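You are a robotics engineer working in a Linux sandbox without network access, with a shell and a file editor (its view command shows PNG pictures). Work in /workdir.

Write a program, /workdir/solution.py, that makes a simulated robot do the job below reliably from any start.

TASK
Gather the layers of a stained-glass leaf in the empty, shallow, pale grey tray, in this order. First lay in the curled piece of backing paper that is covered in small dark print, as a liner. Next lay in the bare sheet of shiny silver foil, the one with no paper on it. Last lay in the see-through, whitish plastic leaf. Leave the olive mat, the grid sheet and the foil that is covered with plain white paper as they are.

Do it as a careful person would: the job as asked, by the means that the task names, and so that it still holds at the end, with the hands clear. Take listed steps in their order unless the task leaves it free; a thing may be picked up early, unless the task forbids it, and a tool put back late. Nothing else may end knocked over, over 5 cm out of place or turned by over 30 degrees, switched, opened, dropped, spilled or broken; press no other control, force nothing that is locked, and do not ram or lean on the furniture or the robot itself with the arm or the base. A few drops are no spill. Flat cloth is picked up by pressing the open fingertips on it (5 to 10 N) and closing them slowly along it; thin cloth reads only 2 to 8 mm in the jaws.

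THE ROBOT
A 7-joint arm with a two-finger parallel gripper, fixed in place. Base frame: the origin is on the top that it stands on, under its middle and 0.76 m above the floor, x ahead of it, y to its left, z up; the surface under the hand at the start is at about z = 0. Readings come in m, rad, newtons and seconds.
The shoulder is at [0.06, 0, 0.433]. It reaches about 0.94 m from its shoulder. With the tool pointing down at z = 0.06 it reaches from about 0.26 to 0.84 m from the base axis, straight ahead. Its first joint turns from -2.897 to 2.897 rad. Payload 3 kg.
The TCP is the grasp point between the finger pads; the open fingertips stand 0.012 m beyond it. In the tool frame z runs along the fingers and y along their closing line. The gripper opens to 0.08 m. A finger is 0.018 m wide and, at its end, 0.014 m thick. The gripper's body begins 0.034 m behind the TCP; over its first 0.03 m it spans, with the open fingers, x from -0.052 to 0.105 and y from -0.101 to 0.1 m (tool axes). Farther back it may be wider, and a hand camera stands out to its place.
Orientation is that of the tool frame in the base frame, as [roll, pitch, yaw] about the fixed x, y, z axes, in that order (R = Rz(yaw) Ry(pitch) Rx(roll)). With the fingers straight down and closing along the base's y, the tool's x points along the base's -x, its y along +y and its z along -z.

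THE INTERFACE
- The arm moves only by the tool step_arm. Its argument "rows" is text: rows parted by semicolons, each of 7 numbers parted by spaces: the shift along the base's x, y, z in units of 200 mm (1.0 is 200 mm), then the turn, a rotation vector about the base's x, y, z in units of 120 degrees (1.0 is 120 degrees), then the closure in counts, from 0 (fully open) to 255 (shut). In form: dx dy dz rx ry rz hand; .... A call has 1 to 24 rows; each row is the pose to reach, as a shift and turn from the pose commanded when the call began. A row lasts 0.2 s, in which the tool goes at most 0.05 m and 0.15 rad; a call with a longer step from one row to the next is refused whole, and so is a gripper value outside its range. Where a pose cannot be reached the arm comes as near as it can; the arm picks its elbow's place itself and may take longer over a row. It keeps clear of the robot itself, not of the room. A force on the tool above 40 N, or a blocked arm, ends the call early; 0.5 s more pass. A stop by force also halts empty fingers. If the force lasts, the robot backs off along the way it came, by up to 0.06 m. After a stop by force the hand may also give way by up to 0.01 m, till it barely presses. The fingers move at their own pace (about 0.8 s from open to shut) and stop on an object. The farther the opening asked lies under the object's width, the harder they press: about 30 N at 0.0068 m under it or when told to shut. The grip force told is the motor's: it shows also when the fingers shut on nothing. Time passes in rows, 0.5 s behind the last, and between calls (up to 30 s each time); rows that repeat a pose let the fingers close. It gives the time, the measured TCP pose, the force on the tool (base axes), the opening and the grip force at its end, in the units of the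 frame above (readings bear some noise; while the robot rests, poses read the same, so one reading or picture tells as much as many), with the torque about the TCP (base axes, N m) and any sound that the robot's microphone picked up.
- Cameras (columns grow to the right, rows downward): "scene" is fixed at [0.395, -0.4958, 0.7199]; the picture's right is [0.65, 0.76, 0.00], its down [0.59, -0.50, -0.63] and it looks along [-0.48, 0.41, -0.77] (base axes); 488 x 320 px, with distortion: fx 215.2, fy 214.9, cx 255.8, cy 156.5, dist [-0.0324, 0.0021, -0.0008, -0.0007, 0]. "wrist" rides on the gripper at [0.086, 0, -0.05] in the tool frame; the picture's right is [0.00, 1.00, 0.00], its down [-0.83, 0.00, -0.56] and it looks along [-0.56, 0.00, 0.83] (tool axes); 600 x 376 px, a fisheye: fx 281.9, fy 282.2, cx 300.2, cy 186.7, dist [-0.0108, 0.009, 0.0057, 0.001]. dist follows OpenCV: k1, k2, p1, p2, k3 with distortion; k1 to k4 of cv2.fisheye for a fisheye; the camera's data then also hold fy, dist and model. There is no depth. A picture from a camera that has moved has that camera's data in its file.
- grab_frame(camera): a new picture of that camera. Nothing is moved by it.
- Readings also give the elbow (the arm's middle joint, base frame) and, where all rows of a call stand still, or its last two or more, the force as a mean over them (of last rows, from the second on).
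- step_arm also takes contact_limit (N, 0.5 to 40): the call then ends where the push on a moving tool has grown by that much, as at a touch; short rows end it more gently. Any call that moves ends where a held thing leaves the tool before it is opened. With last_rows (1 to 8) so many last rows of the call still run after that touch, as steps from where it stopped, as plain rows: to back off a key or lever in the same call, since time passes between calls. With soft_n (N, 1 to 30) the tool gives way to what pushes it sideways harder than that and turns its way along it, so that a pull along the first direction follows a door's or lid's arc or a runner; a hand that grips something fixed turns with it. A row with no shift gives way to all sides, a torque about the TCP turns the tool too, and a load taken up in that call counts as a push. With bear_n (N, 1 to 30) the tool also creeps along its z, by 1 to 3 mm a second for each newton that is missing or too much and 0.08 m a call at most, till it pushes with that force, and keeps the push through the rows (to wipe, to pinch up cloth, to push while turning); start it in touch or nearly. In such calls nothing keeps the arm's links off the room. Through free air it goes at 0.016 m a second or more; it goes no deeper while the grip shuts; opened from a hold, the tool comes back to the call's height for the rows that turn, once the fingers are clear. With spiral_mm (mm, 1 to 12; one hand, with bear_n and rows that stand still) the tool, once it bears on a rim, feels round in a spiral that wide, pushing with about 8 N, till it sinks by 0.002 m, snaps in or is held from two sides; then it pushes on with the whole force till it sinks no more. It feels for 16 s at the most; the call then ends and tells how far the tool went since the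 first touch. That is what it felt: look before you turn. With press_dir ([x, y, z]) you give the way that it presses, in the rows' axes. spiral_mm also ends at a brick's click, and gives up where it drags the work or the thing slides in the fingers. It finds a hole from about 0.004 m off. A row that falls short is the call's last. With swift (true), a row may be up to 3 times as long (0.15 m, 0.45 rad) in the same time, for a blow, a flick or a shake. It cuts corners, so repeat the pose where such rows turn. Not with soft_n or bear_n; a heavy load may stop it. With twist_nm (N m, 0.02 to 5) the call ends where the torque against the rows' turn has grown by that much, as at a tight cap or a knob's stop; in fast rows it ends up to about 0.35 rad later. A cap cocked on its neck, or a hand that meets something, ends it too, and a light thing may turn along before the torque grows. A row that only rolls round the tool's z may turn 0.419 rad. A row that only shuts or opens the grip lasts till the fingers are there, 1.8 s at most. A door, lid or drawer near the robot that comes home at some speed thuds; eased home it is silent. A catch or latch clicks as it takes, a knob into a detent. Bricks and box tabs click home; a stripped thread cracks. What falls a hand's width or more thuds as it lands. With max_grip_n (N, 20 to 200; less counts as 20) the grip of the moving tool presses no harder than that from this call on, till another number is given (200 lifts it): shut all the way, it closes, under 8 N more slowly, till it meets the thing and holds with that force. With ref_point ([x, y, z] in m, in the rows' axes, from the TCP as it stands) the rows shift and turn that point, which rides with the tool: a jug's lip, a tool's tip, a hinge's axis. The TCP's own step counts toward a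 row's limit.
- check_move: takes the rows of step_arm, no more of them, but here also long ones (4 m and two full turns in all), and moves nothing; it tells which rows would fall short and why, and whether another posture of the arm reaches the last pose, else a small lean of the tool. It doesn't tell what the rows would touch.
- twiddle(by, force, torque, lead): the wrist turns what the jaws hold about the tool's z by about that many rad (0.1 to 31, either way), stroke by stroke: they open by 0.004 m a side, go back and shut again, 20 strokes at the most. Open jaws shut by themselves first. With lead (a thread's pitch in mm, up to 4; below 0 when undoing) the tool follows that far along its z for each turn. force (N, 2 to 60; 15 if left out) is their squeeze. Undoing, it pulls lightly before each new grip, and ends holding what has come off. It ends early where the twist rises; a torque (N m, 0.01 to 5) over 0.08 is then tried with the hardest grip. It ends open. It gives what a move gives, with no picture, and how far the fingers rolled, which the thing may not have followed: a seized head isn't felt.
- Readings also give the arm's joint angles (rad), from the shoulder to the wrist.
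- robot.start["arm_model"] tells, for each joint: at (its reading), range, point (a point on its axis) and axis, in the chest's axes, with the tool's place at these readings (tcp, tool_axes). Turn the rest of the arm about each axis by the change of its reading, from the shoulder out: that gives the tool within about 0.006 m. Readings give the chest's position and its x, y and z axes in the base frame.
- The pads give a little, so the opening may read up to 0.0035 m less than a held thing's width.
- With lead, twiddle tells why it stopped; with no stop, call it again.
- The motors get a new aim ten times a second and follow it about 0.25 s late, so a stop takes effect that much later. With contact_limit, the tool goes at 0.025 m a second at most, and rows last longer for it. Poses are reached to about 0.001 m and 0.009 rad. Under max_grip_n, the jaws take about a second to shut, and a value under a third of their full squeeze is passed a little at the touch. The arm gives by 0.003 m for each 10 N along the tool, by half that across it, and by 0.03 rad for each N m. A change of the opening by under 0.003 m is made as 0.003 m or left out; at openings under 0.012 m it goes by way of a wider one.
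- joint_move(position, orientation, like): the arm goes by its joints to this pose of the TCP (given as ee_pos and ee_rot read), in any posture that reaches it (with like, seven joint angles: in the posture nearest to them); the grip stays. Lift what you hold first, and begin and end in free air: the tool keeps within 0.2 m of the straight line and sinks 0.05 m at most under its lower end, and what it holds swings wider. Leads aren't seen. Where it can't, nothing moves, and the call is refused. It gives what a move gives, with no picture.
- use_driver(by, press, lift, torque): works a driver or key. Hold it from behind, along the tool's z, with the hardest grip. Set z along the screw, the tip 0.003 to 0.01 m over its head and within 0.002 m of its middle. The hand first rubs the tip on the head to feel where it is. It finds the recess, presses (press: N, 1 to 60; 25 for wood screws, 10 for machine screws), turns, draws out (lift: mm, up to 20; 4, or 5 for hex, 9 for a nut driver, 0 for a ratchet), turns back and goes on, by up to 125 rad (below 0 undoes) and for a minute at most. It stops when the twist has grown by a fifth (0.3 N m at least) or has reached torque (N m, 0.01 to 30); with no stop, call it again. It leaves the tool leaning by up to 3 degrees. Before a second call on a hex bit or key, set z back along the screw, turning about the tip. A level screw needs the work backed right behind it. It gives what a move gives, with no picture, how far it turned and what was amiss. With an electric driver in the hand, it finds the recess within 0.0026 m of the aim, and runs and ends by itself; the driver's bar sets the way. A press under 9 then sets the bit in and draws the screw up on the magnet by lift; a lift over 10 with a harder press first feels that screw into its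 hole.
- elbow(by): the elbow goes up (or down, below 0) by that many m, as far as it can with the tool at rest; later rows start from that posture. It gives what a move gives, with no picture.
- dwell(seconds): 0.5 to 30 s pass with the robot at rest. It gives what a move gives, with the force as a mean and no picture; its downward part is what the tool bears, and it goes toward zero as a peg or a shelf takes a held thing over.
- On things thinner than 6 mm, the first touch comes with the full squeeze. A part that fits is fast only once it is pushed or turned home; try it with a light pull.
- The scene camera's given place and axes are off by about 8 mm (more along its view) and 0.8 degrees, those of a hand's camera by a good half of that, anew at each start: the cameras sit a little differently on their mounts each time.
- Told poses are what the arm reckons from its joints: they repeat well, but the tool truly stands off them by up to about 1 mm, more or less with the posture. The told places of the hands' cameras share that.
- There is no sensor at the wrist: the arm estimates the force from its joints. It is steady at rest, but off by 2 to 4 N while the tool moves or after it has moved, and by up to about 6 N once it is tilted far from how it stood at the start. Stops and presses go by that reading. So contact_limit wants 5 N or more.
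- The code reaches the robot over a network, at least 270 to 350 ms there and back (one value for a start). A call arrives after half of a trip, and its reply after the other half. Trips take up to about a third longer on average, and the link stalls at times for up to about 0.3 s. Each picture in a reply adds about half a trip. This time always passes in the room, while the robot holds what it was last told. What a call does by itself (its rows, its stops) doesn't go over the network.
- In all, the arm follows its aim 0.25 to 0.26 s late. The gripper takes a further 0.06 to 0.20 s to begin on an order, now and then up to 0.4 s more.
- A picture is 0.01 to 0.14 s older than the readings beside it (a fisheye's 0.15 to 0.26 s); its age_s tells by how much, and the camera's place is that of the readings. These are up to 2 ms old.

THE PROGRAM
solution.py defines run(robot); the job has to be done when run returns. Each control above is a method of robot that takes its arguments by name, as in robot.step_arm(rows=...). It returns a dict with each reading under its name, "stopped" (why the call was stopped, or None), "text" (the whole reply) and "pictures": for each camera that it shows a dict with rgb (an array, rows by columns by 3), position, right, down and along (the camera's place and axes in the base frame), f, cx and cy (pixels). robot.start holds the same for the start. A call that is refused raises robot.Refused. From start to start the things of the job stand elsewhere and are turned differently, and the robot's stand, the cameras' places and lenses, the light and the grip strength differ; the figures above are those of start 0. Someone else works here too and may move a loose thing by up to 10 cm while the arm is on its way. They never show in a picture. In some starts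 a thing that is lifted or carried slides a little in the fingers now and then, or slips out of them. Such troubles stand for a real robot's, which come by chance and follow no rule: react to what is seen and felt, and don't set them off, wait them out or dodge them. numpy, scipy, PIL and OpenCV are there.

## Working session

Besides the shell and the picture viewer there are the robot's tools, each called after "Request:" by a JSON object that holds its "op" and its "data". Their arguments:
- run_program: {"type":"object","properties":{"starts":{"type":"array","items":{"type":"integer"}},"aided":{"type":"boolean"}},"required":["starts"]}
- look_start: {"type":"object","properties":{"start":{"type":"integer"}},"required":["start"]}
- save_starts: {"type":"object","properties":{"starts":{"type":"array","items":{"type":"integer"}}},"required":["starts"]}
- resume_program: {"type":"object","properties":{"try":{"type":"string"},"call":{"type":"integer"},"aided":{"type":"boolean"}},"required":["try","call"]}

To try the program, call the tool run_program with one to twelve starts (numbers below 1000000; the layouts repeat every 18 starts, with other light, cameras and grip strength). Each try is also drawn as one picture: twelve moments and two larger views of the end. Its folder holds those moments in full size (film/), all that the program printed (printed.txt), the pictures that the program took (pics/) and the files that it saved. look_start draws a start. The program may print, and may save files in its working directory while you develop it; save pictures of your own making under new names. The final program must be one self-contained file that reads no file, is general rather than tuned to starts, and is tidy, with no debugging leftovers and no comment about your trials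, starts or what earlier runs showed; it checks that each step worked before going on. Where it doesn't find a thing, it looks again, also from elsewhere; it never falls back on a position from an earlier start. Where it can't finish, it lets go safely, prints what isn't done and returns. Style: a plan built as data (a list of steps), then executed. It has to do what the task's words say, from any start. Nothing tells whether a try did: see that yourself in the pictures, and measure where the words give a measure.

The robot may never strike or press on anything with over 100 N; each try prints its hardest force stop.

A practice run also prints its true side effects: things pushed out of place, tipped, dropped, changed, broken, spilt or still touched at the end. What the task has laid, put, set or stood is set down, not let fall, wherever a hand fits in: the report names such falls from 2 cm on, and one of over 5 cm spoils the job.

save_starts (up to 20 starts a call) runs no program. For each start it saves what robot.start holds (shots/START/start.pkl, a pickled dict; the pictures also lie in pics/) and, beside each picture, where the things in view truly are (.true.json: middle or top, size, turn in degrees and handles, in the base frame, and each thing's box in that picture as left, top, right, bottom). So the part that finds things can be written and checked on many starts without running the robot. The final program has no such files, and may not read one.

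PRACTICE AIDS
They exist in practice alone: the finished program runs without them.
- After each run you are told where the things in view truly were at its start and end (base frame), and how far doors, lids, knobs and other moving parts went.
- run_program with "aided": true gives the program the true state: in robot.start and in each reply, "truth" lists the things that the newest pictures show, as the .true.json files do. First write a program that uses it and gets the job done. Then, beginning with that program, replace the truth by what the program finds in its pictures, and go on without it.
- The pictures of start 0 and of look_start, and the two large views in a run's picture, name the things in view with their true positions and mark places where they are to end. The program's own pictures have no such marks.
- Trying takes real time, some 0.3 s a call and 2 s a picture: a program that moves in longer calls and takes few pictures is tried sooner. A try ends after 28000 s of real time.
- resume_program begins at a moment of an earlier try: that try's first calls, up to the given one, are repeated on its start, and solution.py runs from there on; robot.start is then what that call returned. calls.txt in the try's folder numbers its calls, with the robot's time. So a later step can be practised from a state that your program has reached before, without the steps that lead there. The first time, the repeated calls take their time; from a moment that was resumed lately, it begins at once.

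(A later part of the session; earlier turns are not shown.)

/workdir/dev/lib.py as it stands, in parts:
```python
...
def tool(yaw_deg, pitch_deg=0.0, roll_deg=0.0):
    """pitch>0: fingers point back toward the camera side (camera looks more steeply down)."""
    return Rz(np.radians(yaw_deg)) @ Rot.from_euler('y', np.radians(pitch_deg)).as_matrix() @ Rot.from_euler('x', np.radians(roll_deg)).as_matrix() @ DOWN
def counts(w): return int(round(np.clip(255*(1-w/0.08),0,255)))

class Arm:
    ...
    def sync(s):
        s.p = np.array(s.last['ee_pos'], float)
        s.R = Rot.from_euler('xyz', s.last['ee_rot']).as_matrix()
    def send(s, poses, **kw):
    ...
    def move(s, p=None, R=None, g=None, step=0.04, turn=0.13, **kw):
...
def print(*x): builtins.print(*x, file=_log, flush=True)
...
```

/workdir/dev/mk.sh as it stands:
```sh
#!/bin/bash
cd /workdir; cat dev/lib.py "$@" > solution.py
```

Request:
{"op": "run_program", "data": {"starts": [22], "aided": true}}

```text
start 22: the program ran to its end; ended at 69 s after 170 calls; force stops 0; side effects: none; picture: runs/011_start22/film.png
truly, at the start (base frame, m): printed backing paper middle [0.248, 0.165, 0.004], its own corners [[0.239, 0.118, 0.01], [0.307, 0.119, 0.001], [0.306, 0.213, 0.0], [0.237, 0.212, 0.01]], 77% lying open; marker tray middle [0.195, 0.565, 0.011], turned 175.0 degrees; flat foil piece middle [0.53, 0.1, 0.0], its own corners [[0.464, 0.045, 0.0], [0.603, 0.055, 0.0], [0.596, 0.155, 0.0], [0.457, 0.145, 0.0]], 100% lying open; uncolored acetate leaf middle [0.085, 0.402, 0.0], its own corners [[0.051, 0.393, 0.0], [0.095, 0.367, 0.0], [0.114, 0.41, 0.0], [0.077, 0.436, 0.0]], 100% lying open; alcohol spray bottle trigger middle [0.419, 0.59, 0.18], turned to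 -0.0 degrees (shut 0.0, open 20.0); lid middle [0.34, 0.59, 0.066], turned 0.0 degrees; bone folder middle [0.213, 0.39, 0.003], turned 8.0 degrees; bead jar middle [0.34, 0.59, 0.034], turned 0.0 degrees; fine tip cap middle [0.369, 0.385, 0.007], turned 176.0 degrees; fine tip cap middle [0.347, 0.35, 0.008], turned 28.0 degrees; alcohol spray bottle middle [0.45, 0.59, 0.112], turned 0.0 degrees; fine tip cap middle [0.387, 0.386, 0.007], turned 9.0 degrees; pen pot middle [0.0, 0.585, 0.049], turned 0.0 degrees; marker middle [0.363, 0.308, 0.008], turned 176.0 degrees; marker middle [0.334, 0.274, 0.008], turned 5.0 degrees; marker middle [0.399, 0.31, 0.007], turned 9.0 degrees
truly, at the end (base frame, m): printed backing paper middle [0.248, 0.165, 0.004], its own corners [[0.239, 0.118, 0.01], [0.307, 0.119, 0.001], [0.306, 0.213, 0.0], [0.237, 0.212, 0.01]], 77% lying open; marker tray middle [0.195, 0.565, 0.011], turned 175.0 degrees; flat foil piece middle [0.53, 0.1, 0.0], its own corners [[0.464, 0.045, 0.0], [0.603, 0.055, 0.0], [0.596, 0.155, 0.0], [0.457, 0.145, 0.0]], 100% lying open; uncolored acetate leaf middle [0.085, 0.402, 0.0], its own corners [[0.051, 0.393, 0.0], [0.095, 0.367, 0.0], [0.114, 0.41, 0.0], [0.077, 0.436, 0.0]], 100% lying open; brush tip cap middle [0.327, 0.229, 0.008], turned -23.0 degrees; brush tip cap middle [0.36, 0.263, 0.008], turned 176.0 degrees; brush tip cap middle [0.428, 0.216, 0.007], turned -176.0 degrees; brush tip cap middle [0.407, 0.265, 0.007], turned 9.0 degrees; marker middle [0.334, 0.274, 0.008], turned 5.0 degrees; marker middle [0.425, 0.261, 0.007], turned -176.0 degrees; marker middle [0.363, 0.308, 0.008], turned 176.0 degrees; marker middle [0.399, 0.31, 0.007], turned 9.0 degrees; fine tip cap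 middle [0.42, 0.338, 0.007], turned -176.0 degrees; fine tip cap middle [0.347, 0.35, 0.008], turned 28.0 degrees; fine tip cap middle [0.369, 0.385, 0.007], turned 176.0 degrees; silicone mat middle [0.183, 0.167, 0.001], its own corners [[0.134, 0.074, 0.001], [0.276, 0.118, 0.001], [0.233, 0.26, 0.001], [0.09, 0.216, 0.001]], 100% lying open
truly, parts that move: alcohol spray bottle trigger turns from 0 (shut) to 20 (open) degrees: -0 at the start, -0 to -0 on the way, -0 at the end
```

```bash
cd /workdir; head -16 runs/011_start22/log.txt
```

```text
{'stopped': None, 'text': 'would fall short: row 2, 3 (row 2: joint 3, 4 at its end (1 is at the shoulder); short by 0.059 m and 0.0 rad; no clear posture reaches the last pose from here)', 'would fall short': 'row 2, 3 (row 2: joint 3, 4 at its end (1 is at the shoulder); short by 0.059 m and 0.0 rad; no clear posture reaches the last pose from here)', 'truth': [{'name': 'printed backing paper', 'centre': [0.248, 0.165, 0.004], 'corners': [[0.306, 0.213, 0.0], [0.206, 0.211, 0.009], [0.208, 0.117, 0.009], [0.307, 0.119, 0.001]], 'top_z': 0.011, 'own_corners': [[0.239, 0.118, 0.01], [0.307, 0.119, 0.001], [0.306, 0.213, 0.0], [0.237, 0.212, 0.01]], 'lies_open': 0.77}, {'name': 'marker tray', 'centre': [0.195, 0.565, 0.011], 'size': [0.19, 0.18, 0.022], 'yaw': 175.0, 'tilt': 0, 'foot_top_z': [0.0, 0.022]}, {'name': 'flat foil piece', 'centre': [0.53, 0.1, 0.0], 'corners': [[0.596, 0.155, 0.0], [0.457, 0.145, 0.0], [0.464, 0.045, 0.0], [0.603, 0.055, 0.0]], 'top_z': 0.0, 'own_corners': [[0.464, 0.045, 0.0], [0.603, 0.055, 0.0], [0.596, 0.155, 0.0], [0.457, 0.145, 0.0]], 'lies_open': 1.0}, {'name': 'uncolored acetate leaf', 'centre': [0.085, 0.402, 0.0], 'corners': [[0.091, 0.437, 0.0], [0.051, 0.401, 0.0], [0.08, 0.367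, 0.0], [0.114, 0.386, 0.0]], 'top_z': 0.0, 'own_corners': [[0.051, 0.393, 0.0], [0.095, 0.367, 0.0], [0.114, 0.41, 0.0], [0.077, 0.436, 0.0]], 'lies_open': 1.0}, {'name': 'brush tip cap', 'centre': [0.327, 0.229, 0.008], 'size': [0.014, 0.014, 0.037], 'yaw': -23.0, 'tilt': 90, 'foot_top_z': [0.0, 0.015]}, {'name': 'brush tip cap', 'centre': [0.36, 0.263, 0.008], 'size': [0.014, 0.014, 0.037], 'yaw': 176.0, 'tilt': 90, 'foot_top_z': [0.0, 0.015]}, {'name': 'brush tip cap', 'centre': [0.428, 0.216, 0.007], 'size': [0.014, 0.014, 0.037], 'yaw': -176.0, 'tilt': 90, 'foot_top_z': [0.0, 0.014]}, {'name': 'brush tip cap', 'centre': [0.407, 0.265, 0.007], 'size': [0.014, 0.014, 0.037], 'yaw': 9.0, 'tilt': 90, 'foot_top_z': [0.0, 0.014]}, {'name': 'marker', 'centre': [0.334, 0.274, 0.008], 'size': [0.014, 0.014, 0.116], 'yaw': 5.0, 'tilt': 90, 'foot_top_z': [0.0, 0.015]}, {'name': 'marker', 'centre': [0.425, 0.261, 0.007], 'size': [0.014, 0.014, 0.116], 'yaw': -176.0, 'tilt': 90, 'foot_top_z': [0.0, 0.014]}, {'name': 'marker', 'centre': [0.363, 0.308, 0.008], 'size': [0.014, 0.014, 0.116], 'yaw': 176.0, 'tilt': 90, 'foot_top_z': [0.0, 0.015]}, {'name': 'marker', 'centre': [0.399, 0.31, 0.007], 'size': [0.014, 0.014, 0.116], 'yaw': 9.0, 'tilt': 90, 'foot_top_z': [0.0, 0.014]}, {'name': 'fine tip cap', 'centre': [0.42, 0.338, 0.007], 'size': [0.014, 0.014, 0.037], 'yaw': -176.0, 'tilt': 90, 'foot_top_z': [0.0, 0.014]}, {'name': 'fine tip cap', 'centre': [0.347, 0.35, 0.008], 'size': [0.014, 0.014, 0.037], 'yaw': 28.0, 'tilt': 90, 'foot_top_z': [0.0, 0.015]}, {'name': 'fine tip cap', 'centre': [0.369, 0.385, 0.007], 'size': [0.014, 0.014, 0.037], 'yaw': 176.0, 'tilt': 90, 'foot_top_z': [0.0, 0.015]}, {'name': 'silicone mat', 'centre': [0.183, 0.167, 0.001], 'corners': [[0.233, 0.26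, 0.001], [0.09, 0.216, 0.001], [0.134, 0.074, 0.001], [0.276, 0.118, 0.001]], 'top_z': 0.001, 'own_corners': [[0.134, 0.074, 0.001], [0.276, 0.118, 0.001], [0.233, 0.26, 0.001], [0.09, 0.216, 0.001]], 'lies_open': 1.0}]}
90 0 0 0.085
     0.195 would fall short: row 2, 3 (row 2: joint 3, 4 at its end (1 is at the shoulder); short by 0.059 m and 0.0 rad; no clear posture reaches the last pose from here)
     0.21 would fall short: row 2, 3 (row 2: joint 4 at its end (1 is at the shoulder); short by 0.057 m and 0.0 rad; no clear posture reaches the last pose from here)
     0.225 would fall short: row 2, 3 (row 2: joint 4 at its end (1 is at the shoulder); short by 0.038 m and 0.0 rad; no clear posture reaches the last pose from here; it does with the tool turned by [0.0, 0.524, 0.0] rad about the base axes)
     0.24 would fall short: row 2, 3 (row 2: joint 4 at its end (1 is at the shoulder); short by 0.028 m and 0.0 rad; no clear posture reaches the last pose from here; it does with the tool turned by [-0.192, 0.192, 0.0] rad about the base axes)
     0.255 would fall short: row 2 (row 2: joint 4 at its end (1 is at the shoulder); short by 0.012 m and 0.0 rad; another posture of the arm reaches the last pose)
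     0.27 every row is in reach
90 0 0 0.135
     0.195 would fall short: row 2, 3 (row 2: joint 4 at its end (1 is at the shoulder); short by 0.054 m and 0.0 rad; no clear posture reaches the last pose from here)
     0.21 would fall short: row 2, 3 (row 2: joint 4 at its end (1 is at the shoulder); short by 0.023 m and 0.0 rad; no clear posture reaches the last pose from here)
     0.225 would fall short: row 2, 3 (row 2: joint 4 at its end (1 is at the shoulder); short by 0.013 m and 0.0 rad; no clear posture reaches the last pose from here; it does with the tool turned by [0.0, 0.524, 0.0] rad about the base axes)
     0.24 would fall short: row 3 (row 3: the arm would meet the robot's body; short by 0.049 m and 0.0 rad; no clear posture reaches the last pose from here; it does with the tool turned by [-0.192, 0.192, 0.0] rad about the base axes)
     0.255 every row is in reach
     0.27 every row is in reach
60 0 0 0.085
```

```bash
cd /workdir; python3 - <<'E'
import re
L=open('runs/011_start22/log.txt').read().split('\n')[1:]
for i in range(0,len(L)-1,7):
    out=[]
    for l in L[i+1:i+7]:
        if 'every row' in l: out.append('OK'); continue
        m=re.search(r'row ([\d, ]+) \(row \d: (.*?); short by ([\d.]+)',l)
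        s=('r'+m.group(1).replace(', ','')+('J' if 'joint' in m.group(2) else 'B')+str(int(float(m.group(3))*1000))) if m else l[:30]
        if 'another posture' in l: s+='+P'
        out.append(s)
    print(f'{L[i]:18s}',' '.join(f'{o:11s}' for o in out))
E
python3 -c "
import pickle;d=pickle.load(open('/workdir/shots/4/start.pkl','rb'));print(d['arm_model'])"
```

```text
90 0 0 0.085       r23J59      r23J57      r23J38      r23J28      r2J12+P     OK         
90 0 0 0.135       r23J54      r23J23      r23J13      r3B49       OK          OK         
60 0 0 0.085       r23J59      r23J57      r23J38      r23J28      r2J12+P     OK         
60 0 0 0.135       r23J54      r23J23      r23J13      r3B40       OK          OK         
45 0 0 0.085       r23J59      r23J57      r23J38      r23J28+P    r2J12+P     OK         
45 0 0 0.135       r23J54      r23J23      r23J13      OK          OK          OK         
120 0 0 0.085      r23J59      r23J57      r23J38      r23J28      r2J12+P     OK         
120 0 0 0.135      r23J54      r23J23      r23J13      r3B40       OK          OK         
135 0 0 0.085      r23J71      r23J57      r23J38      r2J28+P     r2J12+P     OK         
135 0 0 0.135      r23J54      r23J23      r23J13      OK          OK          OK         
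180 0 0 0.085      r23J94      r23J80+P    r23J65+P    r23J50+P    r23J35+P    r23J20+P   
180 0 0 0.135      r23J54      r2J23+P     r2J13+P     OK          r3J123+P    OK         
180 -20 0 0.085    r2J25+P     r2J11+P     OK          OK          OK          OK         
180 -20 0 0.135    OK          OK          OK          OK          OK          OK         
180 20 0 0.085     r23J46      r23J31      r23J16      r3B5        OK          OK         
180 20 0 0.135     r23J24      r23J9       OK          OK          OK          OK         
0 0 0 0.085        r23J59      r23J57      r23J38      r23J28      r23J12      OK         
0 0 0 0.135        r23J54      r23J23      r23J13      r3B37       r3B16       OK         
0 20 0 0.085       r23J23      r23J9       OK          OK          OK          OK         
0 20 0 0.135       r3B7        r3B7        OK          OK          OK          OK         
90 0 10 0.085      r23J57      r23J42      r23J27      r2J12+P     OK          OK         
90 0 10 0.135      r23J31      r23J17      r23B3       OK          OK          OK         
90 0 -10 0.085     r23B50      r23B35      r23B19      r23B4       r3B52       OK         
90 0 -10 0.135     r3B108      r3B79       r3B68       r3B68       r3B52       OK         
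90 20 0 0.085      r23J77      r23J62      r23J47      r23J33      r2J17+P     OK         
90 20 0 0.135      r23B20      r23B6       r3B58       r3B56       OK          OK         
90 -20 0 0.085     r23J71      r23J57      r23B20      r23B6       r3B60+P     OK         
90 -20 0 0.135     r23J32      r23J17      r3B59       r3B54       OK          OK         
{'at': [0.89239, -0.02042, 0.01361, 2.57366, 0.00035, 0.58853, 0.90495], 'range': [[-2.86234, 2.86234], [-1.72788, 1.72788], [-2.86234, 2.86234], [0.10472, 3.03687], [-2.86234, 2.86234], [-0.57596, 3.12414], [-3.64774, 2.07694]], 'point': [[0.06, 0.0, 0.0], [0.06, 0.0, 0.0], [0.056, -0.005, 0.316], [0.1068, 0.0599, 0.3176], [0.2807, 0.2816, 0.044], [0.2807, 0.2816, 0.044], [0.335, 0.3508, -0.063]], 'axis': [[0.0, 0.0, 1.0], [-0.7785, 0.6276, 0.0], [-0.0128, -0.0158, 0.9998], [-0.787, 0.6169, -0.0003], [0.3425, 0.4366, -0.8319], [-0.7869, 0.6171, -0.0001], [0.0, -0.0002, -1.0]], 'slides': [False, False, False, False, False, False, False], 'tcp': [0.335, 0.3508, -0.163], 'tool_axes': [[-1.0, -0.0008, 0.0], [-0.0008, 1.0, -0.0002], [0.0, -0.0002, -1.0]]}
```

View /workdir/runs/010_start22/film.png

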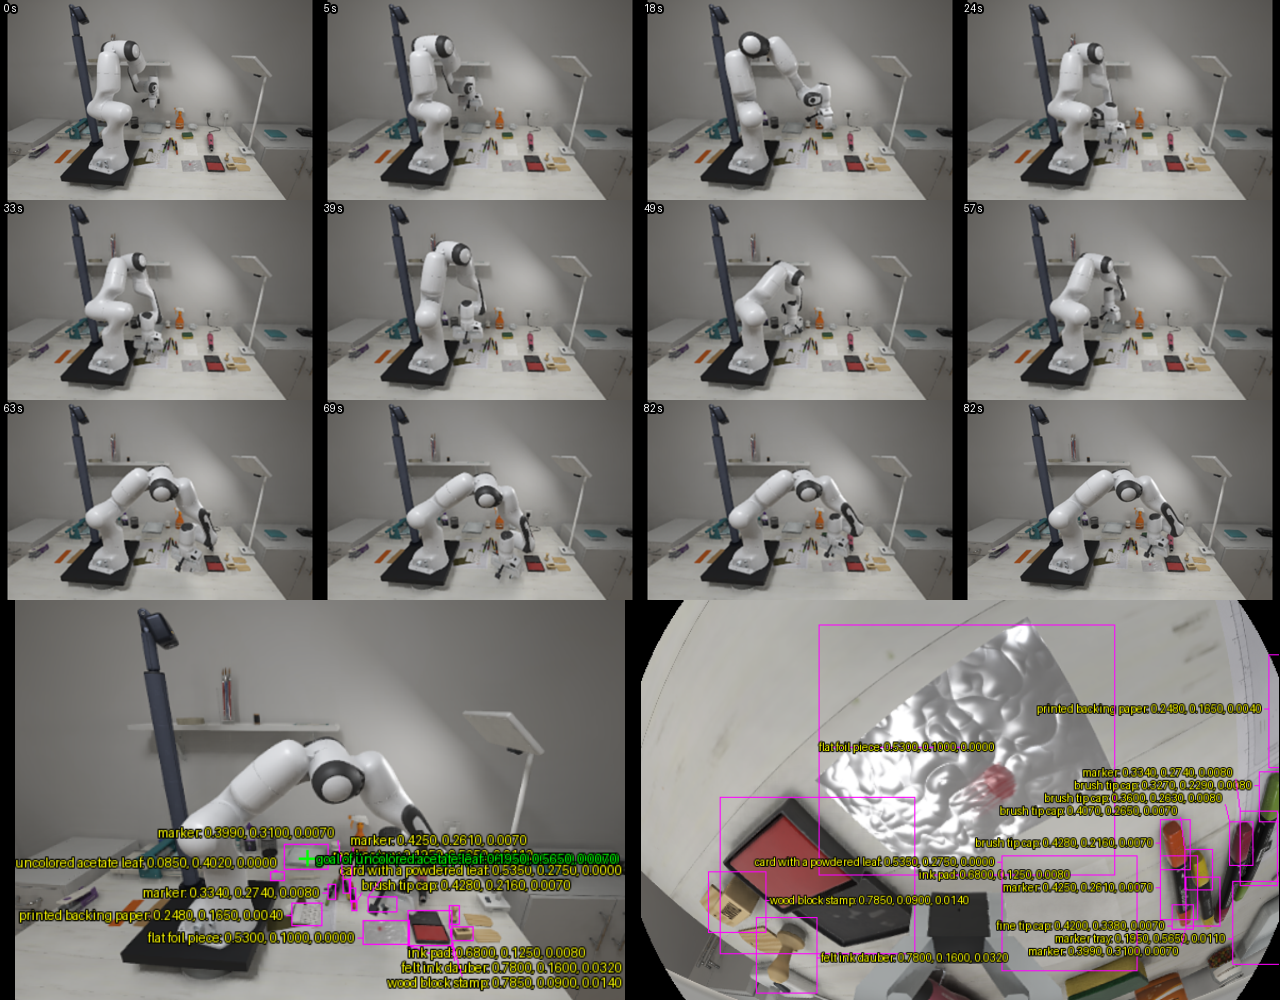

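```bash
cd /workdir; cat > dev/e8.py <<'E'
import re
def rows_of(a, poses):
    out=[]
    for p,R,g in poses:
        d=(np.asarray(p)-a.p)/0.2; rv=Rot.from_matrix(R@a.R.T).as_rotvec()/np.radians(120)
        out.append(' '.join(f'{v:.5f}' for v in (*d,*rv))+f' {g}')
    return '; '.join(out)
def short(l):
    if 'every row' in l: return 'OK'
    m=re.search(r'row ([\d, ]+) \(row \d: (.*?); short by ([\d.]+)',l)
    s=('r'+m.group(1).replace(', ','')+('J' if 'joint' in m.group(2) else 'B')+str(int(float(m.group(3))*1000))) if m else l[:30]
    return s+('+P' if 'another posture' in l else '')
def run(robot):
    a = Arm(robot)
    a.move([a.p[0],a.p[1],0.27]); a.move([0.34,0.15,0.15], tool(90))
    for yaw in (90,75,60,45,110,130):
      for pitch,roll in [(0,0),(15,0),(28,0),(15,5),(28,5),(-15,0)]:
        res=[]
        for x,y in ((0.225,0.135),(0.235,0.135),(0.225,0.165),(0.225,0.085),(0.235,0.085),(0.225,0.115)):
            R=tool(yaw,pitch,roll)
            rep=robot.check_move(rows=rows_of(a,[([0.3,y+0.02,0.07],R,80),([x,y,0.035],R,80),([x,y,0.019],R,80)]))
            res.append(short(rep['text']))
        print(f'{yaw:4d}{pitch:4d}{roll:3d} ',' '.join(f'{o:10s}' for o in res))
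E
dev/mk.sh dev/e8.py
```

```text
(no output)
```

Request:
{"op": "run_program", "data": {"starts": [22]}}

```text
start 22: the program ran to its end; ended at 87 s after 218 calls; force stops 0; side effects: none; picture: runs/012_start22/film.png
truly, at the start (base frame, m): printed backing paper middle [0.248, 0.165, 0.004], its own corners [[0.239, 0.118, 0.01], [0.307, 0.119, 0.001], [0.306, 0.213, 0.0], [0.237, 0.212, 0.01]], 77% lying open; marker tray middle [0.195, 0.565, 0.011], turned 175.0 degrees; flat foil piece middle [0.53, 0.1, 0.0], its own corners [[0.464, 0.045, 0.0], [0.603, 0.055, 0.0], [0.596, 0.155, 0.0], [0.457, 0.145, 0.0]], 100% lying open; uncolored acetate leaf middle [0.085, 0.402, 0.0], its own corners [[0.051, 0.393, 0.0], [0.095, 0.367, 0.0], [0.114, 0.41, 0.0], [0.077, 0.436, 0.0]], 100% lying open; alcohol spray bottle trigger middle [0.419, 0.59, 0.18], turned to -0.0 degrees (shut 0.0, open 20.0); lid middle [0.34, 0.59, 0.066], turned 0.0 degrees; bone folder middle [0.213, 0.39, 0.003], turned 8.0 degrees; bead jar middle [0.34, 0.59, 0.034], turned 0.0 degrees; fine tip cap middle [0.369, 0.385, 0.007], turned 176.0 degrees; fine tip cap middle [0.347, 0.35, 0.008], turned 28.0 degrees; alcohol spray bottle middle [0.45, 0.59, 0.112], turned 0.0 degrees; fine tip cap middle [0.387, 0.386, 0.007], turned 9.0 degrees; pen pot middle [0.0, 0.585, 0.049], turned 0.0 degrees; marker middle [0.363, 0.308, 0.008], turned 176.0 degrees; marker middle [0.334, 0.274, 0.008], turned 5.0 degrees; marker middle [0.399, 0.31, 0.007], turned 9.0 degrees
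truly, at the end (base frame, m): printed backing paper middle [0.248, 0.165, 0.004], its own corners [[0.239, 0.118, 0.01], [0.307, 0.119, 0.001], [0.306, 0.213, 0.0], [0.237, 0.212, 0.01]], 77% lying open; marker tray middle [0.195, 0.565, 0.011], turned 175.0 degrees; flat foil piece middle [0.53, 0.1, 0.0], its own corners [[0.464, 0.045, 0.0], [0.603, 0.055, 0.0], [0.596, 0.155, 0.0], [0.457, 0.145, 0.0]], 100% lying open; uncolored acetate leaf middle [0.085, 0.402, 0.0], its own corners [[0.051, 0.393, 0.0], [0.095, 0.367, 0.0], [0.114, 0.41, 0.0], [0.077, 0.436, 0.0]], 100% lying open; brush tip cap middle [0.327, 0.229, 0.008], turned -23.0 degrees; brush tip cap middle [0.428, 0.216, 0.007], turned -176.0 degrees; brush tip cap middle [0.36, 0.263, 0.008], turned 176.0 degrees; brush tip cap middle [0.407, 0.265, 0.007], turned 9.0 degrees; marker middle [0.334, 0.274, 0.008], turned 5.0 degrees; marker middle [0.425, 0.261, 0.007], turned -176.0 degrees; silicone mat middle [0.183, 0.167, 0.001], its own corners [[0.134, 0.074, 0.001], [0.276, 0.118, 0.001], [0.233, 0.26, 0.001], [0.09, 0.216, 0.001]], 100% lying open; marker middle [0.363, 0.308, 0.008], turned 176.0 degrees; marker middle [0.399, 0.31, 0.007], turned 9.0 degrees; fine tip cap middle [0.347, 0.35, 0.008], turned 28.0 degrees; grid paper sheet middle [0.148, 0.2, 0.0], its own corners [[-0.068, 0.06, 0.0], [0.364, 0.06, 0.0], [0.364, 0.34, 0.0], [-0.068, 0.34, 0.0]], 100% lying open; fine tip cap middle [0.42, 0.338, 0.007], turned -176.0 degrees
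truly, parts that move: alcohol spray bottle trigger turns from 0 (shut) to 20 (open) degrees: -0 at the start, -0 to -0 on the way, -0 at the end
```

```bash
cd /workdir; cat runs/012_start22/log.txt
```

```text
  90   0  0  r23B27     r23B17     r23B28     r23J31     r23J23     r23B27    
  90  15  0  r23B28     r23B17     r23B28     r23B28     r23B17     r23B28    
  90  28  0  r23B28     r23B18     r23B28     r23B28     r23B18     r23B28    
  90  15  5  r23B21     r23B11     r23B21     r23B21     r23B11     r23B21    
  90  28  5  r23B21     r23B11     r23B21     r23B21     r23B11     r23B21    
  90 -15  0  r23B27     r23B17     r23B27     r23B27     r23B17     r23B27    
  75   0  0  r23B27     r23B16     r23B27     r23J31     r23J23     r23B27    
  75  15  0  r23B23     r23B12     r23B23     r23B23     r23B12     r23B23    
  75  28  0  r23B19     r23B8      r23B19     r23B19     r23B8      r23B19    
  75  15  5  r23B17     r23B6      r23B17     r23B17     r23B6      r23B17    
  75  28  5  r23B13     r3B12      r23B13     r23B13     r3B12      r23B13    
  75 -15  0  r23B31     r23B20     r23B31     r23B31     r23B20     r23B31    
  60   0  0  r23B20     r23B8      r23B20     r23J31     r23B8      r23J19    
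  60  15  0  r23B12     OK         r23B12     r23B12     r3B3+P     r23B12    
  60  28  0  r23B5      OK         OK         r23B5      OK         r23B5     
  60  15  5  r23B7      OK         r23B7      r23B7      OK         r23B7     
  60  28  5  OK         OK         OK         OK         OK         OK        
  60 -15  0  r23B27     r23B17     r23B28     r23B27     r23B17     r23B27    
  45   0  0  r23J9      OK         r23B7      r23B7      OK         r23J18    
  45  15  0  OK         OK         OK         OK         OK         OK        
  45  28  0  OK         OK         OK         OK         OK         OK        
  45  15  5  OK         OK         OK         OK         OK         OK        
  45  28  5  OK         OK         OK         OK         OK         OK        
  45 -15  0  r23B21     r23B10     r23B21     r23B21     r23B10     r23B21    
 110   0  0  r23B24     r23B13     r23B24     r23J31     r23J23     r23B24    
 110  15  0  r23B29     r23B19     r23B29     r23B29     r23B19     r23B29    
 110  28  0  r23B35     r23B25     r23B35     r23B35     r23B26     r23B35    
 110  15  5  r23B25     r23B14     r23B25     r23B25     r23B14     r23B25    
 110  28  5  r23B31     r23B19     r23B31     r23B29     r23B19     r23B29    
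 110 -15  0  r23J20     r23B11     r23J20     r23B27     r23B18     r23J21    
 130   0  0  r23J11     OK         r23B11     r23J31     r2B4+P     r23J18    
 130  15  0  r23B21     r23B11     r23B21     r23B27     r23B17     r23B29    
 130  28  0  r23B31     r23B22     r23B31     r23B32     r23B22     r23B40    
 130  15  5  r23B17     r23B6      r23B17     r23B31     r23B7      r23B17    
 130  28  5  r23B27     r23B17     r23B27     r23B28     r23B17     r23B27    
 130 -15  0  OK         OK         OK         OK         OK         OK        
```

```bash
cd /workdir; cat > dev/e9.py <<'E'
def L(a, tag):
    r = a.last; R = Rot.from_euler('xyz', r['ee_rot']).as_matrix()
    print(f"{tag:8s} t{r['clock']:.1f} cz{a.p[2]*1e3:.1f} z{r['ee_pos'][2]*1e3:.1f} roll{R[2,1]*1e3:+.0f} F{np.round(np.array(r['wrist_force'])-a.F0,1)} T{np.round(np.array(r['ft_torque'])-a.t0,2)} w{r['gripper_width']*1e3:.1f} g{r['gripper_force']}", (r['stopped'] or '')[:80])
def run(robot):
    a = Arm(robot)
    a.move([a.p[0],a.p[1],0.27]); a.move([0.45,-0.02,0.15], tool(90))
    xy=[0.45,-0.04]
    for mode in ('pos','pos1','bear','bearclose'):
        print('--',mode)
        a.move([*xy,0.04], tool(90), counts(0.058)); a.move([*xy,0.018], step=0.01)
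        a.F0=np.array(a.last['wrist_force']); a.t0=np.array(a.last['ft_torque']); L(a,'above')
        if mode.startswith('pos'):
            for z in ((0.015,0.014,0.013,0.012,0.011,0.010) if mode=='pos' else (0.010,)):
                a.move([*xy,z], step=0.002); L(a,'down')
        else:
            a.move([*xy,0.0145], step=0.002); L(a,'down')
            a.send([(a.p,a.R,a.g)]*8, bear_n=9); L(a,'bear'); print(a.last['text'])
        a.send([(a.p,a.R,a.g)]*2); L(a,'rest')
        kw = {'bear_n':9} if mode=='bearclose' else {}
        for w in np.arange(0.053,0.027,-0.005):
            a.send([(a.p,a.R,counts(w))]*2, **kw); L(a,'close')
        print(a.last['text'])
        for w in np.arange(0.038,0.07,0.01):
            a.send([(a.p,a.R,counts(w))]*2, **kw); L(a,'open')
        a.move(a.p+[0,0,0.01]); L(a,'up'); a.sync()
E
dev/mk.sh dev/e9.py
```

```text
(no output)
```

Request:
{"op": "run_program", "data": {"starts": [20,23], "aided": true}}

```text
start 20: the program ran to its end; ended at 95 s after 69 calls; force stops 8, the hardest at 40 N; side effects: none; picture: runs/013_start20/film.png
truly, at the start (base frame, m): printed backing paper middle [0.298, 0.165, 0.004], its own corners [[0.289, 0.118, 0.01], [0.357, 0.119, 0.001], [0.356, 0.213, 0.0], [0.287, 0.212, 0.01]], 77% lying open; marker tray middle [0.224, 0.564, 0.011], turned -170.0 degrees; flat foil piece middle [0.58, 0.1, 0.0], its own corners [[0.514, 0.045, 0.0], [0.653, 0.055, 0.0], [0.646, 0.155, 0.0], [0.507, 0.145, 0.0]], 100% lying open; uncolored acetate leaf middle [0.135, 0.402, 0.0], its own corners [[0.101, 0.393, 0.0], [0.145, 0.367, 0.0], [0.164, 0.41, 0.0], [0.127, 0.436, 0.0]], 100% lying open; alcohol spray bottle trigger middle [0.469, 0.59, 0.18], turned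 to -0.0 degrees (shut 0.0, open 20.0); lid middle [0.39, 0.59, 0.066], turned 0.0 degrees; bone folder middle [0.263, 0.39, 0.003], turned 8.0 degrees; bead jar middle [0.39, 0.59, 0.034], turned 0.0 degrees; fine tip cap middle [0.419, 0.385, 0.007], turned 176.0 degrees; fine tip cap middle [0.397, 0.35, 0.008], turned 28.0 degrees; fine tip cap middle [0.437, 0.386, 0.007], turned 9.0 degrees; alcohol spray bottle middle [0.5, 0.59, 0.112], turned 0.0 degrees; marker middle [0.413, 0.308, 0.008], turned 176.0 degrees; marker middle [0.384, 0.274, 0.008], turned 5.0 degrees; pen pot middle [0.05, 0.585, 0.049], turned 0.0 degrees; marker middle [0.449, 0.31, 0.007], turned 9.0 degrees
truly, at the end (base frame, m): printed backing paper middle [0.298, 0.165, 0.004], its own corners [[0.289, 0.118, 0.01], [0.357, 0.119, 0.001], [0.356, 0.213, 0.0], [0.287, 0.212, 0.01]], 77% lying open; marker tray middle [0.224, 0.564, 0.011], turned -170.0 degrees; flat foil piece middle [0.58, 0.1, 0.0], its own corners [[0.514, 0.045, 0.0], [0.653, 0.055, 0.0], [0.646, 0.155, 0.0], [0.507, 0.145, 0.0]], 100% lying open; uncolored acetate leaf middle [0.135, 0.402, 0.0], its own corners [[0.101, 0.393, 0.0], [0.145, 0.367, 0.0], [0.164, 0.41, 0.0], [0.127, 0.436, 0.0]], 100% lying open; silicone mat middle [0.233, 0.167, 0.001], its own corners [[0.184, 0.074, 0.001], [0.326, 0.118, 0.001], [0.283, 0.26, 0.001], [0.14, 0.216, 0.001]], 100% lying open; ink pad middle [0.73, 0.125, 0.008], turned 0.0 degrees; card with a powdered leaf middle [0.585, 0.275, 0.0], its own corners [[0.635, 0.199, 0.0], [0.64, 0.347, 0.0], [0.535, 0.351, 0.0], [0.53, 0.203, 0.0]], 100% lying open; crinkled foil piece middle [0.186, 0.184, 0.002], its own corners [[0.131, 0.123, 0.0], [0.243, 0.15, 0.004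], [0.239, 0.244, 0.004], [0.115, 0.216, 0.001]], 100% lying open; grid paper sheet middle [0.198, 0.2, 0.0], its own corners [[-0.018, 0.06, 0.0], [0.414, 0.06, 0.0], [0.414, 0.34, 0.0], [-0.018, 0.34, 0.0]], 100% lying open; white backing paper middle [0.191, 0.195, 0.003], its own corners [[0.13, 0.134, 0.001], [0.221, 0.18, 0.018], [0.257, 0.255, 0.007], [0.11, 0.222, 0.001]], 95% lying open; wood block stamp middle [0.835, 0.09, 0.014], turned 6.0 degrees; felt ink dauber middle [0.83, 0.16, 0.032], turned 0.0 degrees
truly, parts that move: alcohol spray bottle trigger turns from 0 (shut) to 20 (open) degrees: -0 at the start, -0 to -0 on the way, -0 at the end

start 23: the program ran to its end; ended at 102 s after 69 calls; force stops 6, the hardest at 40 N; side effects: none; picture: runs/013_start23/film.png
truly, at the start (base frame, m): printed backing paper middle [0.298, 0.165, 0.004], its own corners [[0.289, 0.118, 0.01], [0.357, 0.119, 0.001], [0.356, 0.213, 0.0], [0.287, 0.212, 0.01]], 77% lying open; marker tray middle [0.219, 0.528, 0.011], turned 170.0 degrees; flat foil piece middle [0.58, 0.1, 0.0], its own corners [[0.514, 0.045, 0.0], [0.653, 0.055, 0.0], [0.646, 0.155, 0.0], [0.507, 0.145, 0.0]], 100% lying open; uncolored acetate leaf middle [0.135, 0.402, 0.0], its own corners [[0.101, 0.393, 0.0], [0.145, 0.367, 0.0], [0.164, 0.41, 0.0], [0.127, 0.436, 0.0]], 100% lying open; alcohol spray bottle trigger middle [0.469, 0.59, 0.18], turned to -0.0 degrees (shut 0.0, open 20.0); fine tip cap middle [0.397, 0.35, 0.008], turned 28.0 degrees; fine tip cap middle [0.419, 0.385, 0.007], turned 176.0 degrees; bone folder middle [0.263, 0.39, 0.003], turned 8.0 degrees; marker middle [0.413, 0.308, 0.008], turned 176.0 degrees; fine tip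 cap middle [0.437, 0.386, 0.007], turned 9.0 degrees; marker middle [0.384, 0.274, 0.008], turned 5.0 degrees; marker middle [0.449, 0.31, 0.007], turned 9.0 degrees; lid middle [0.39, 0.59, 0.066], turned 0.0 degrees; brush tip cap middle [0.41, 0.263, 0.008], turned 176.0 degrees; fine tip cap middle [0.47, 0.338, 0.007], turned -176.0 degrees; brush tip cap middle [0.377, 0.229, 0.008], turned -23.0 degrees
truly, at the end (base frame, m): printed backing paper middle [0.298, 0.165, 0.004], its own corners [[0.289, 0.118, 0.01], [0.357, 0.119, 0.001], [0.356, 0.213, 0.0], [0.287, 0.212, 0.01]], 77% lying open; marker tray middle [0.219, 0.528, 0.011], turned 170.0 degrees; flat foil piece middle [0.58, 0.1, 0.0], its own corners [[0.514, 0.045, 0.0], [0.653, 0.055, 0.0], [0.646, 0.155, 0.0], [0.507, 0.145, 0.0]], 100% lying open; uncolored acetate leaf middle [0.135, 0.402, 0.0], its own corners [[0.101, 0.393, 0.0], [0.145, 0.367, 0.0], [0.164, 0.41, 0.0], [0.127, 0.436, 0.0]], 100% lying open; brush tip cap middle [0.478, 0.216, 0.007], turned -176.0 degrees; silicone mat middle [0.233, 0.167, 0.001], its own corners [[0.184, 0.074, 0.001], [0.326, 0.118, 0.001], [0.283, 0.26, 0.001], [0.14, 0.216, 0.001]], 100% lying open; ink pad middle [0.73, 0.125, 0.008], turned 0.0 degrees; card with a powdered leaf middle [0.585, 0.275, 0.0], its own corners [[0.635, 0.199, 0.0], [0.64, 0.347, 0.0], [0.535, 0.351, 0.0], [0.53, 0.203, 0.0]], 100% lying open; crinkled foil piece middle [0.186, 0.184, 0.002], its own corners [[0.131, 0.123, 0.0], [0.243, 0.15, 0.004], [0.239, 0.244, 0.004], [0.115, 0.216, 0.001]], 100% lying open; grid paper sheet middle [0.198, 0.2, 0.0], its own corners [[-0.018, 0.06, 0.0], [0.414, 0.06, 0.0], [0.414, 0.34, 0.0], [-0.018, 0.34, 0.0]], 100%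 lying open; white backing paper middle [0.191, 0.195, 0.003], its own corners [[0.13, 0.134, 0.001], [0.221, 0.18, 0.018], [0.257, 0.255, 0.007], [0.11, 0.222, 0.001]], 95% lying open; wood block stamp middle [0.835, 0.09, 0.014], turned 6.0 degrees; felt ink dauber middle [0.83, 0.16, 0.032], turned 0.0 degrees
truly, parts that move: alcohol spray bottle trigger turns from 0 (shut) to 20 (open) degrees: -0 at the start, -0 to -0 on the way, -0 at the end
```

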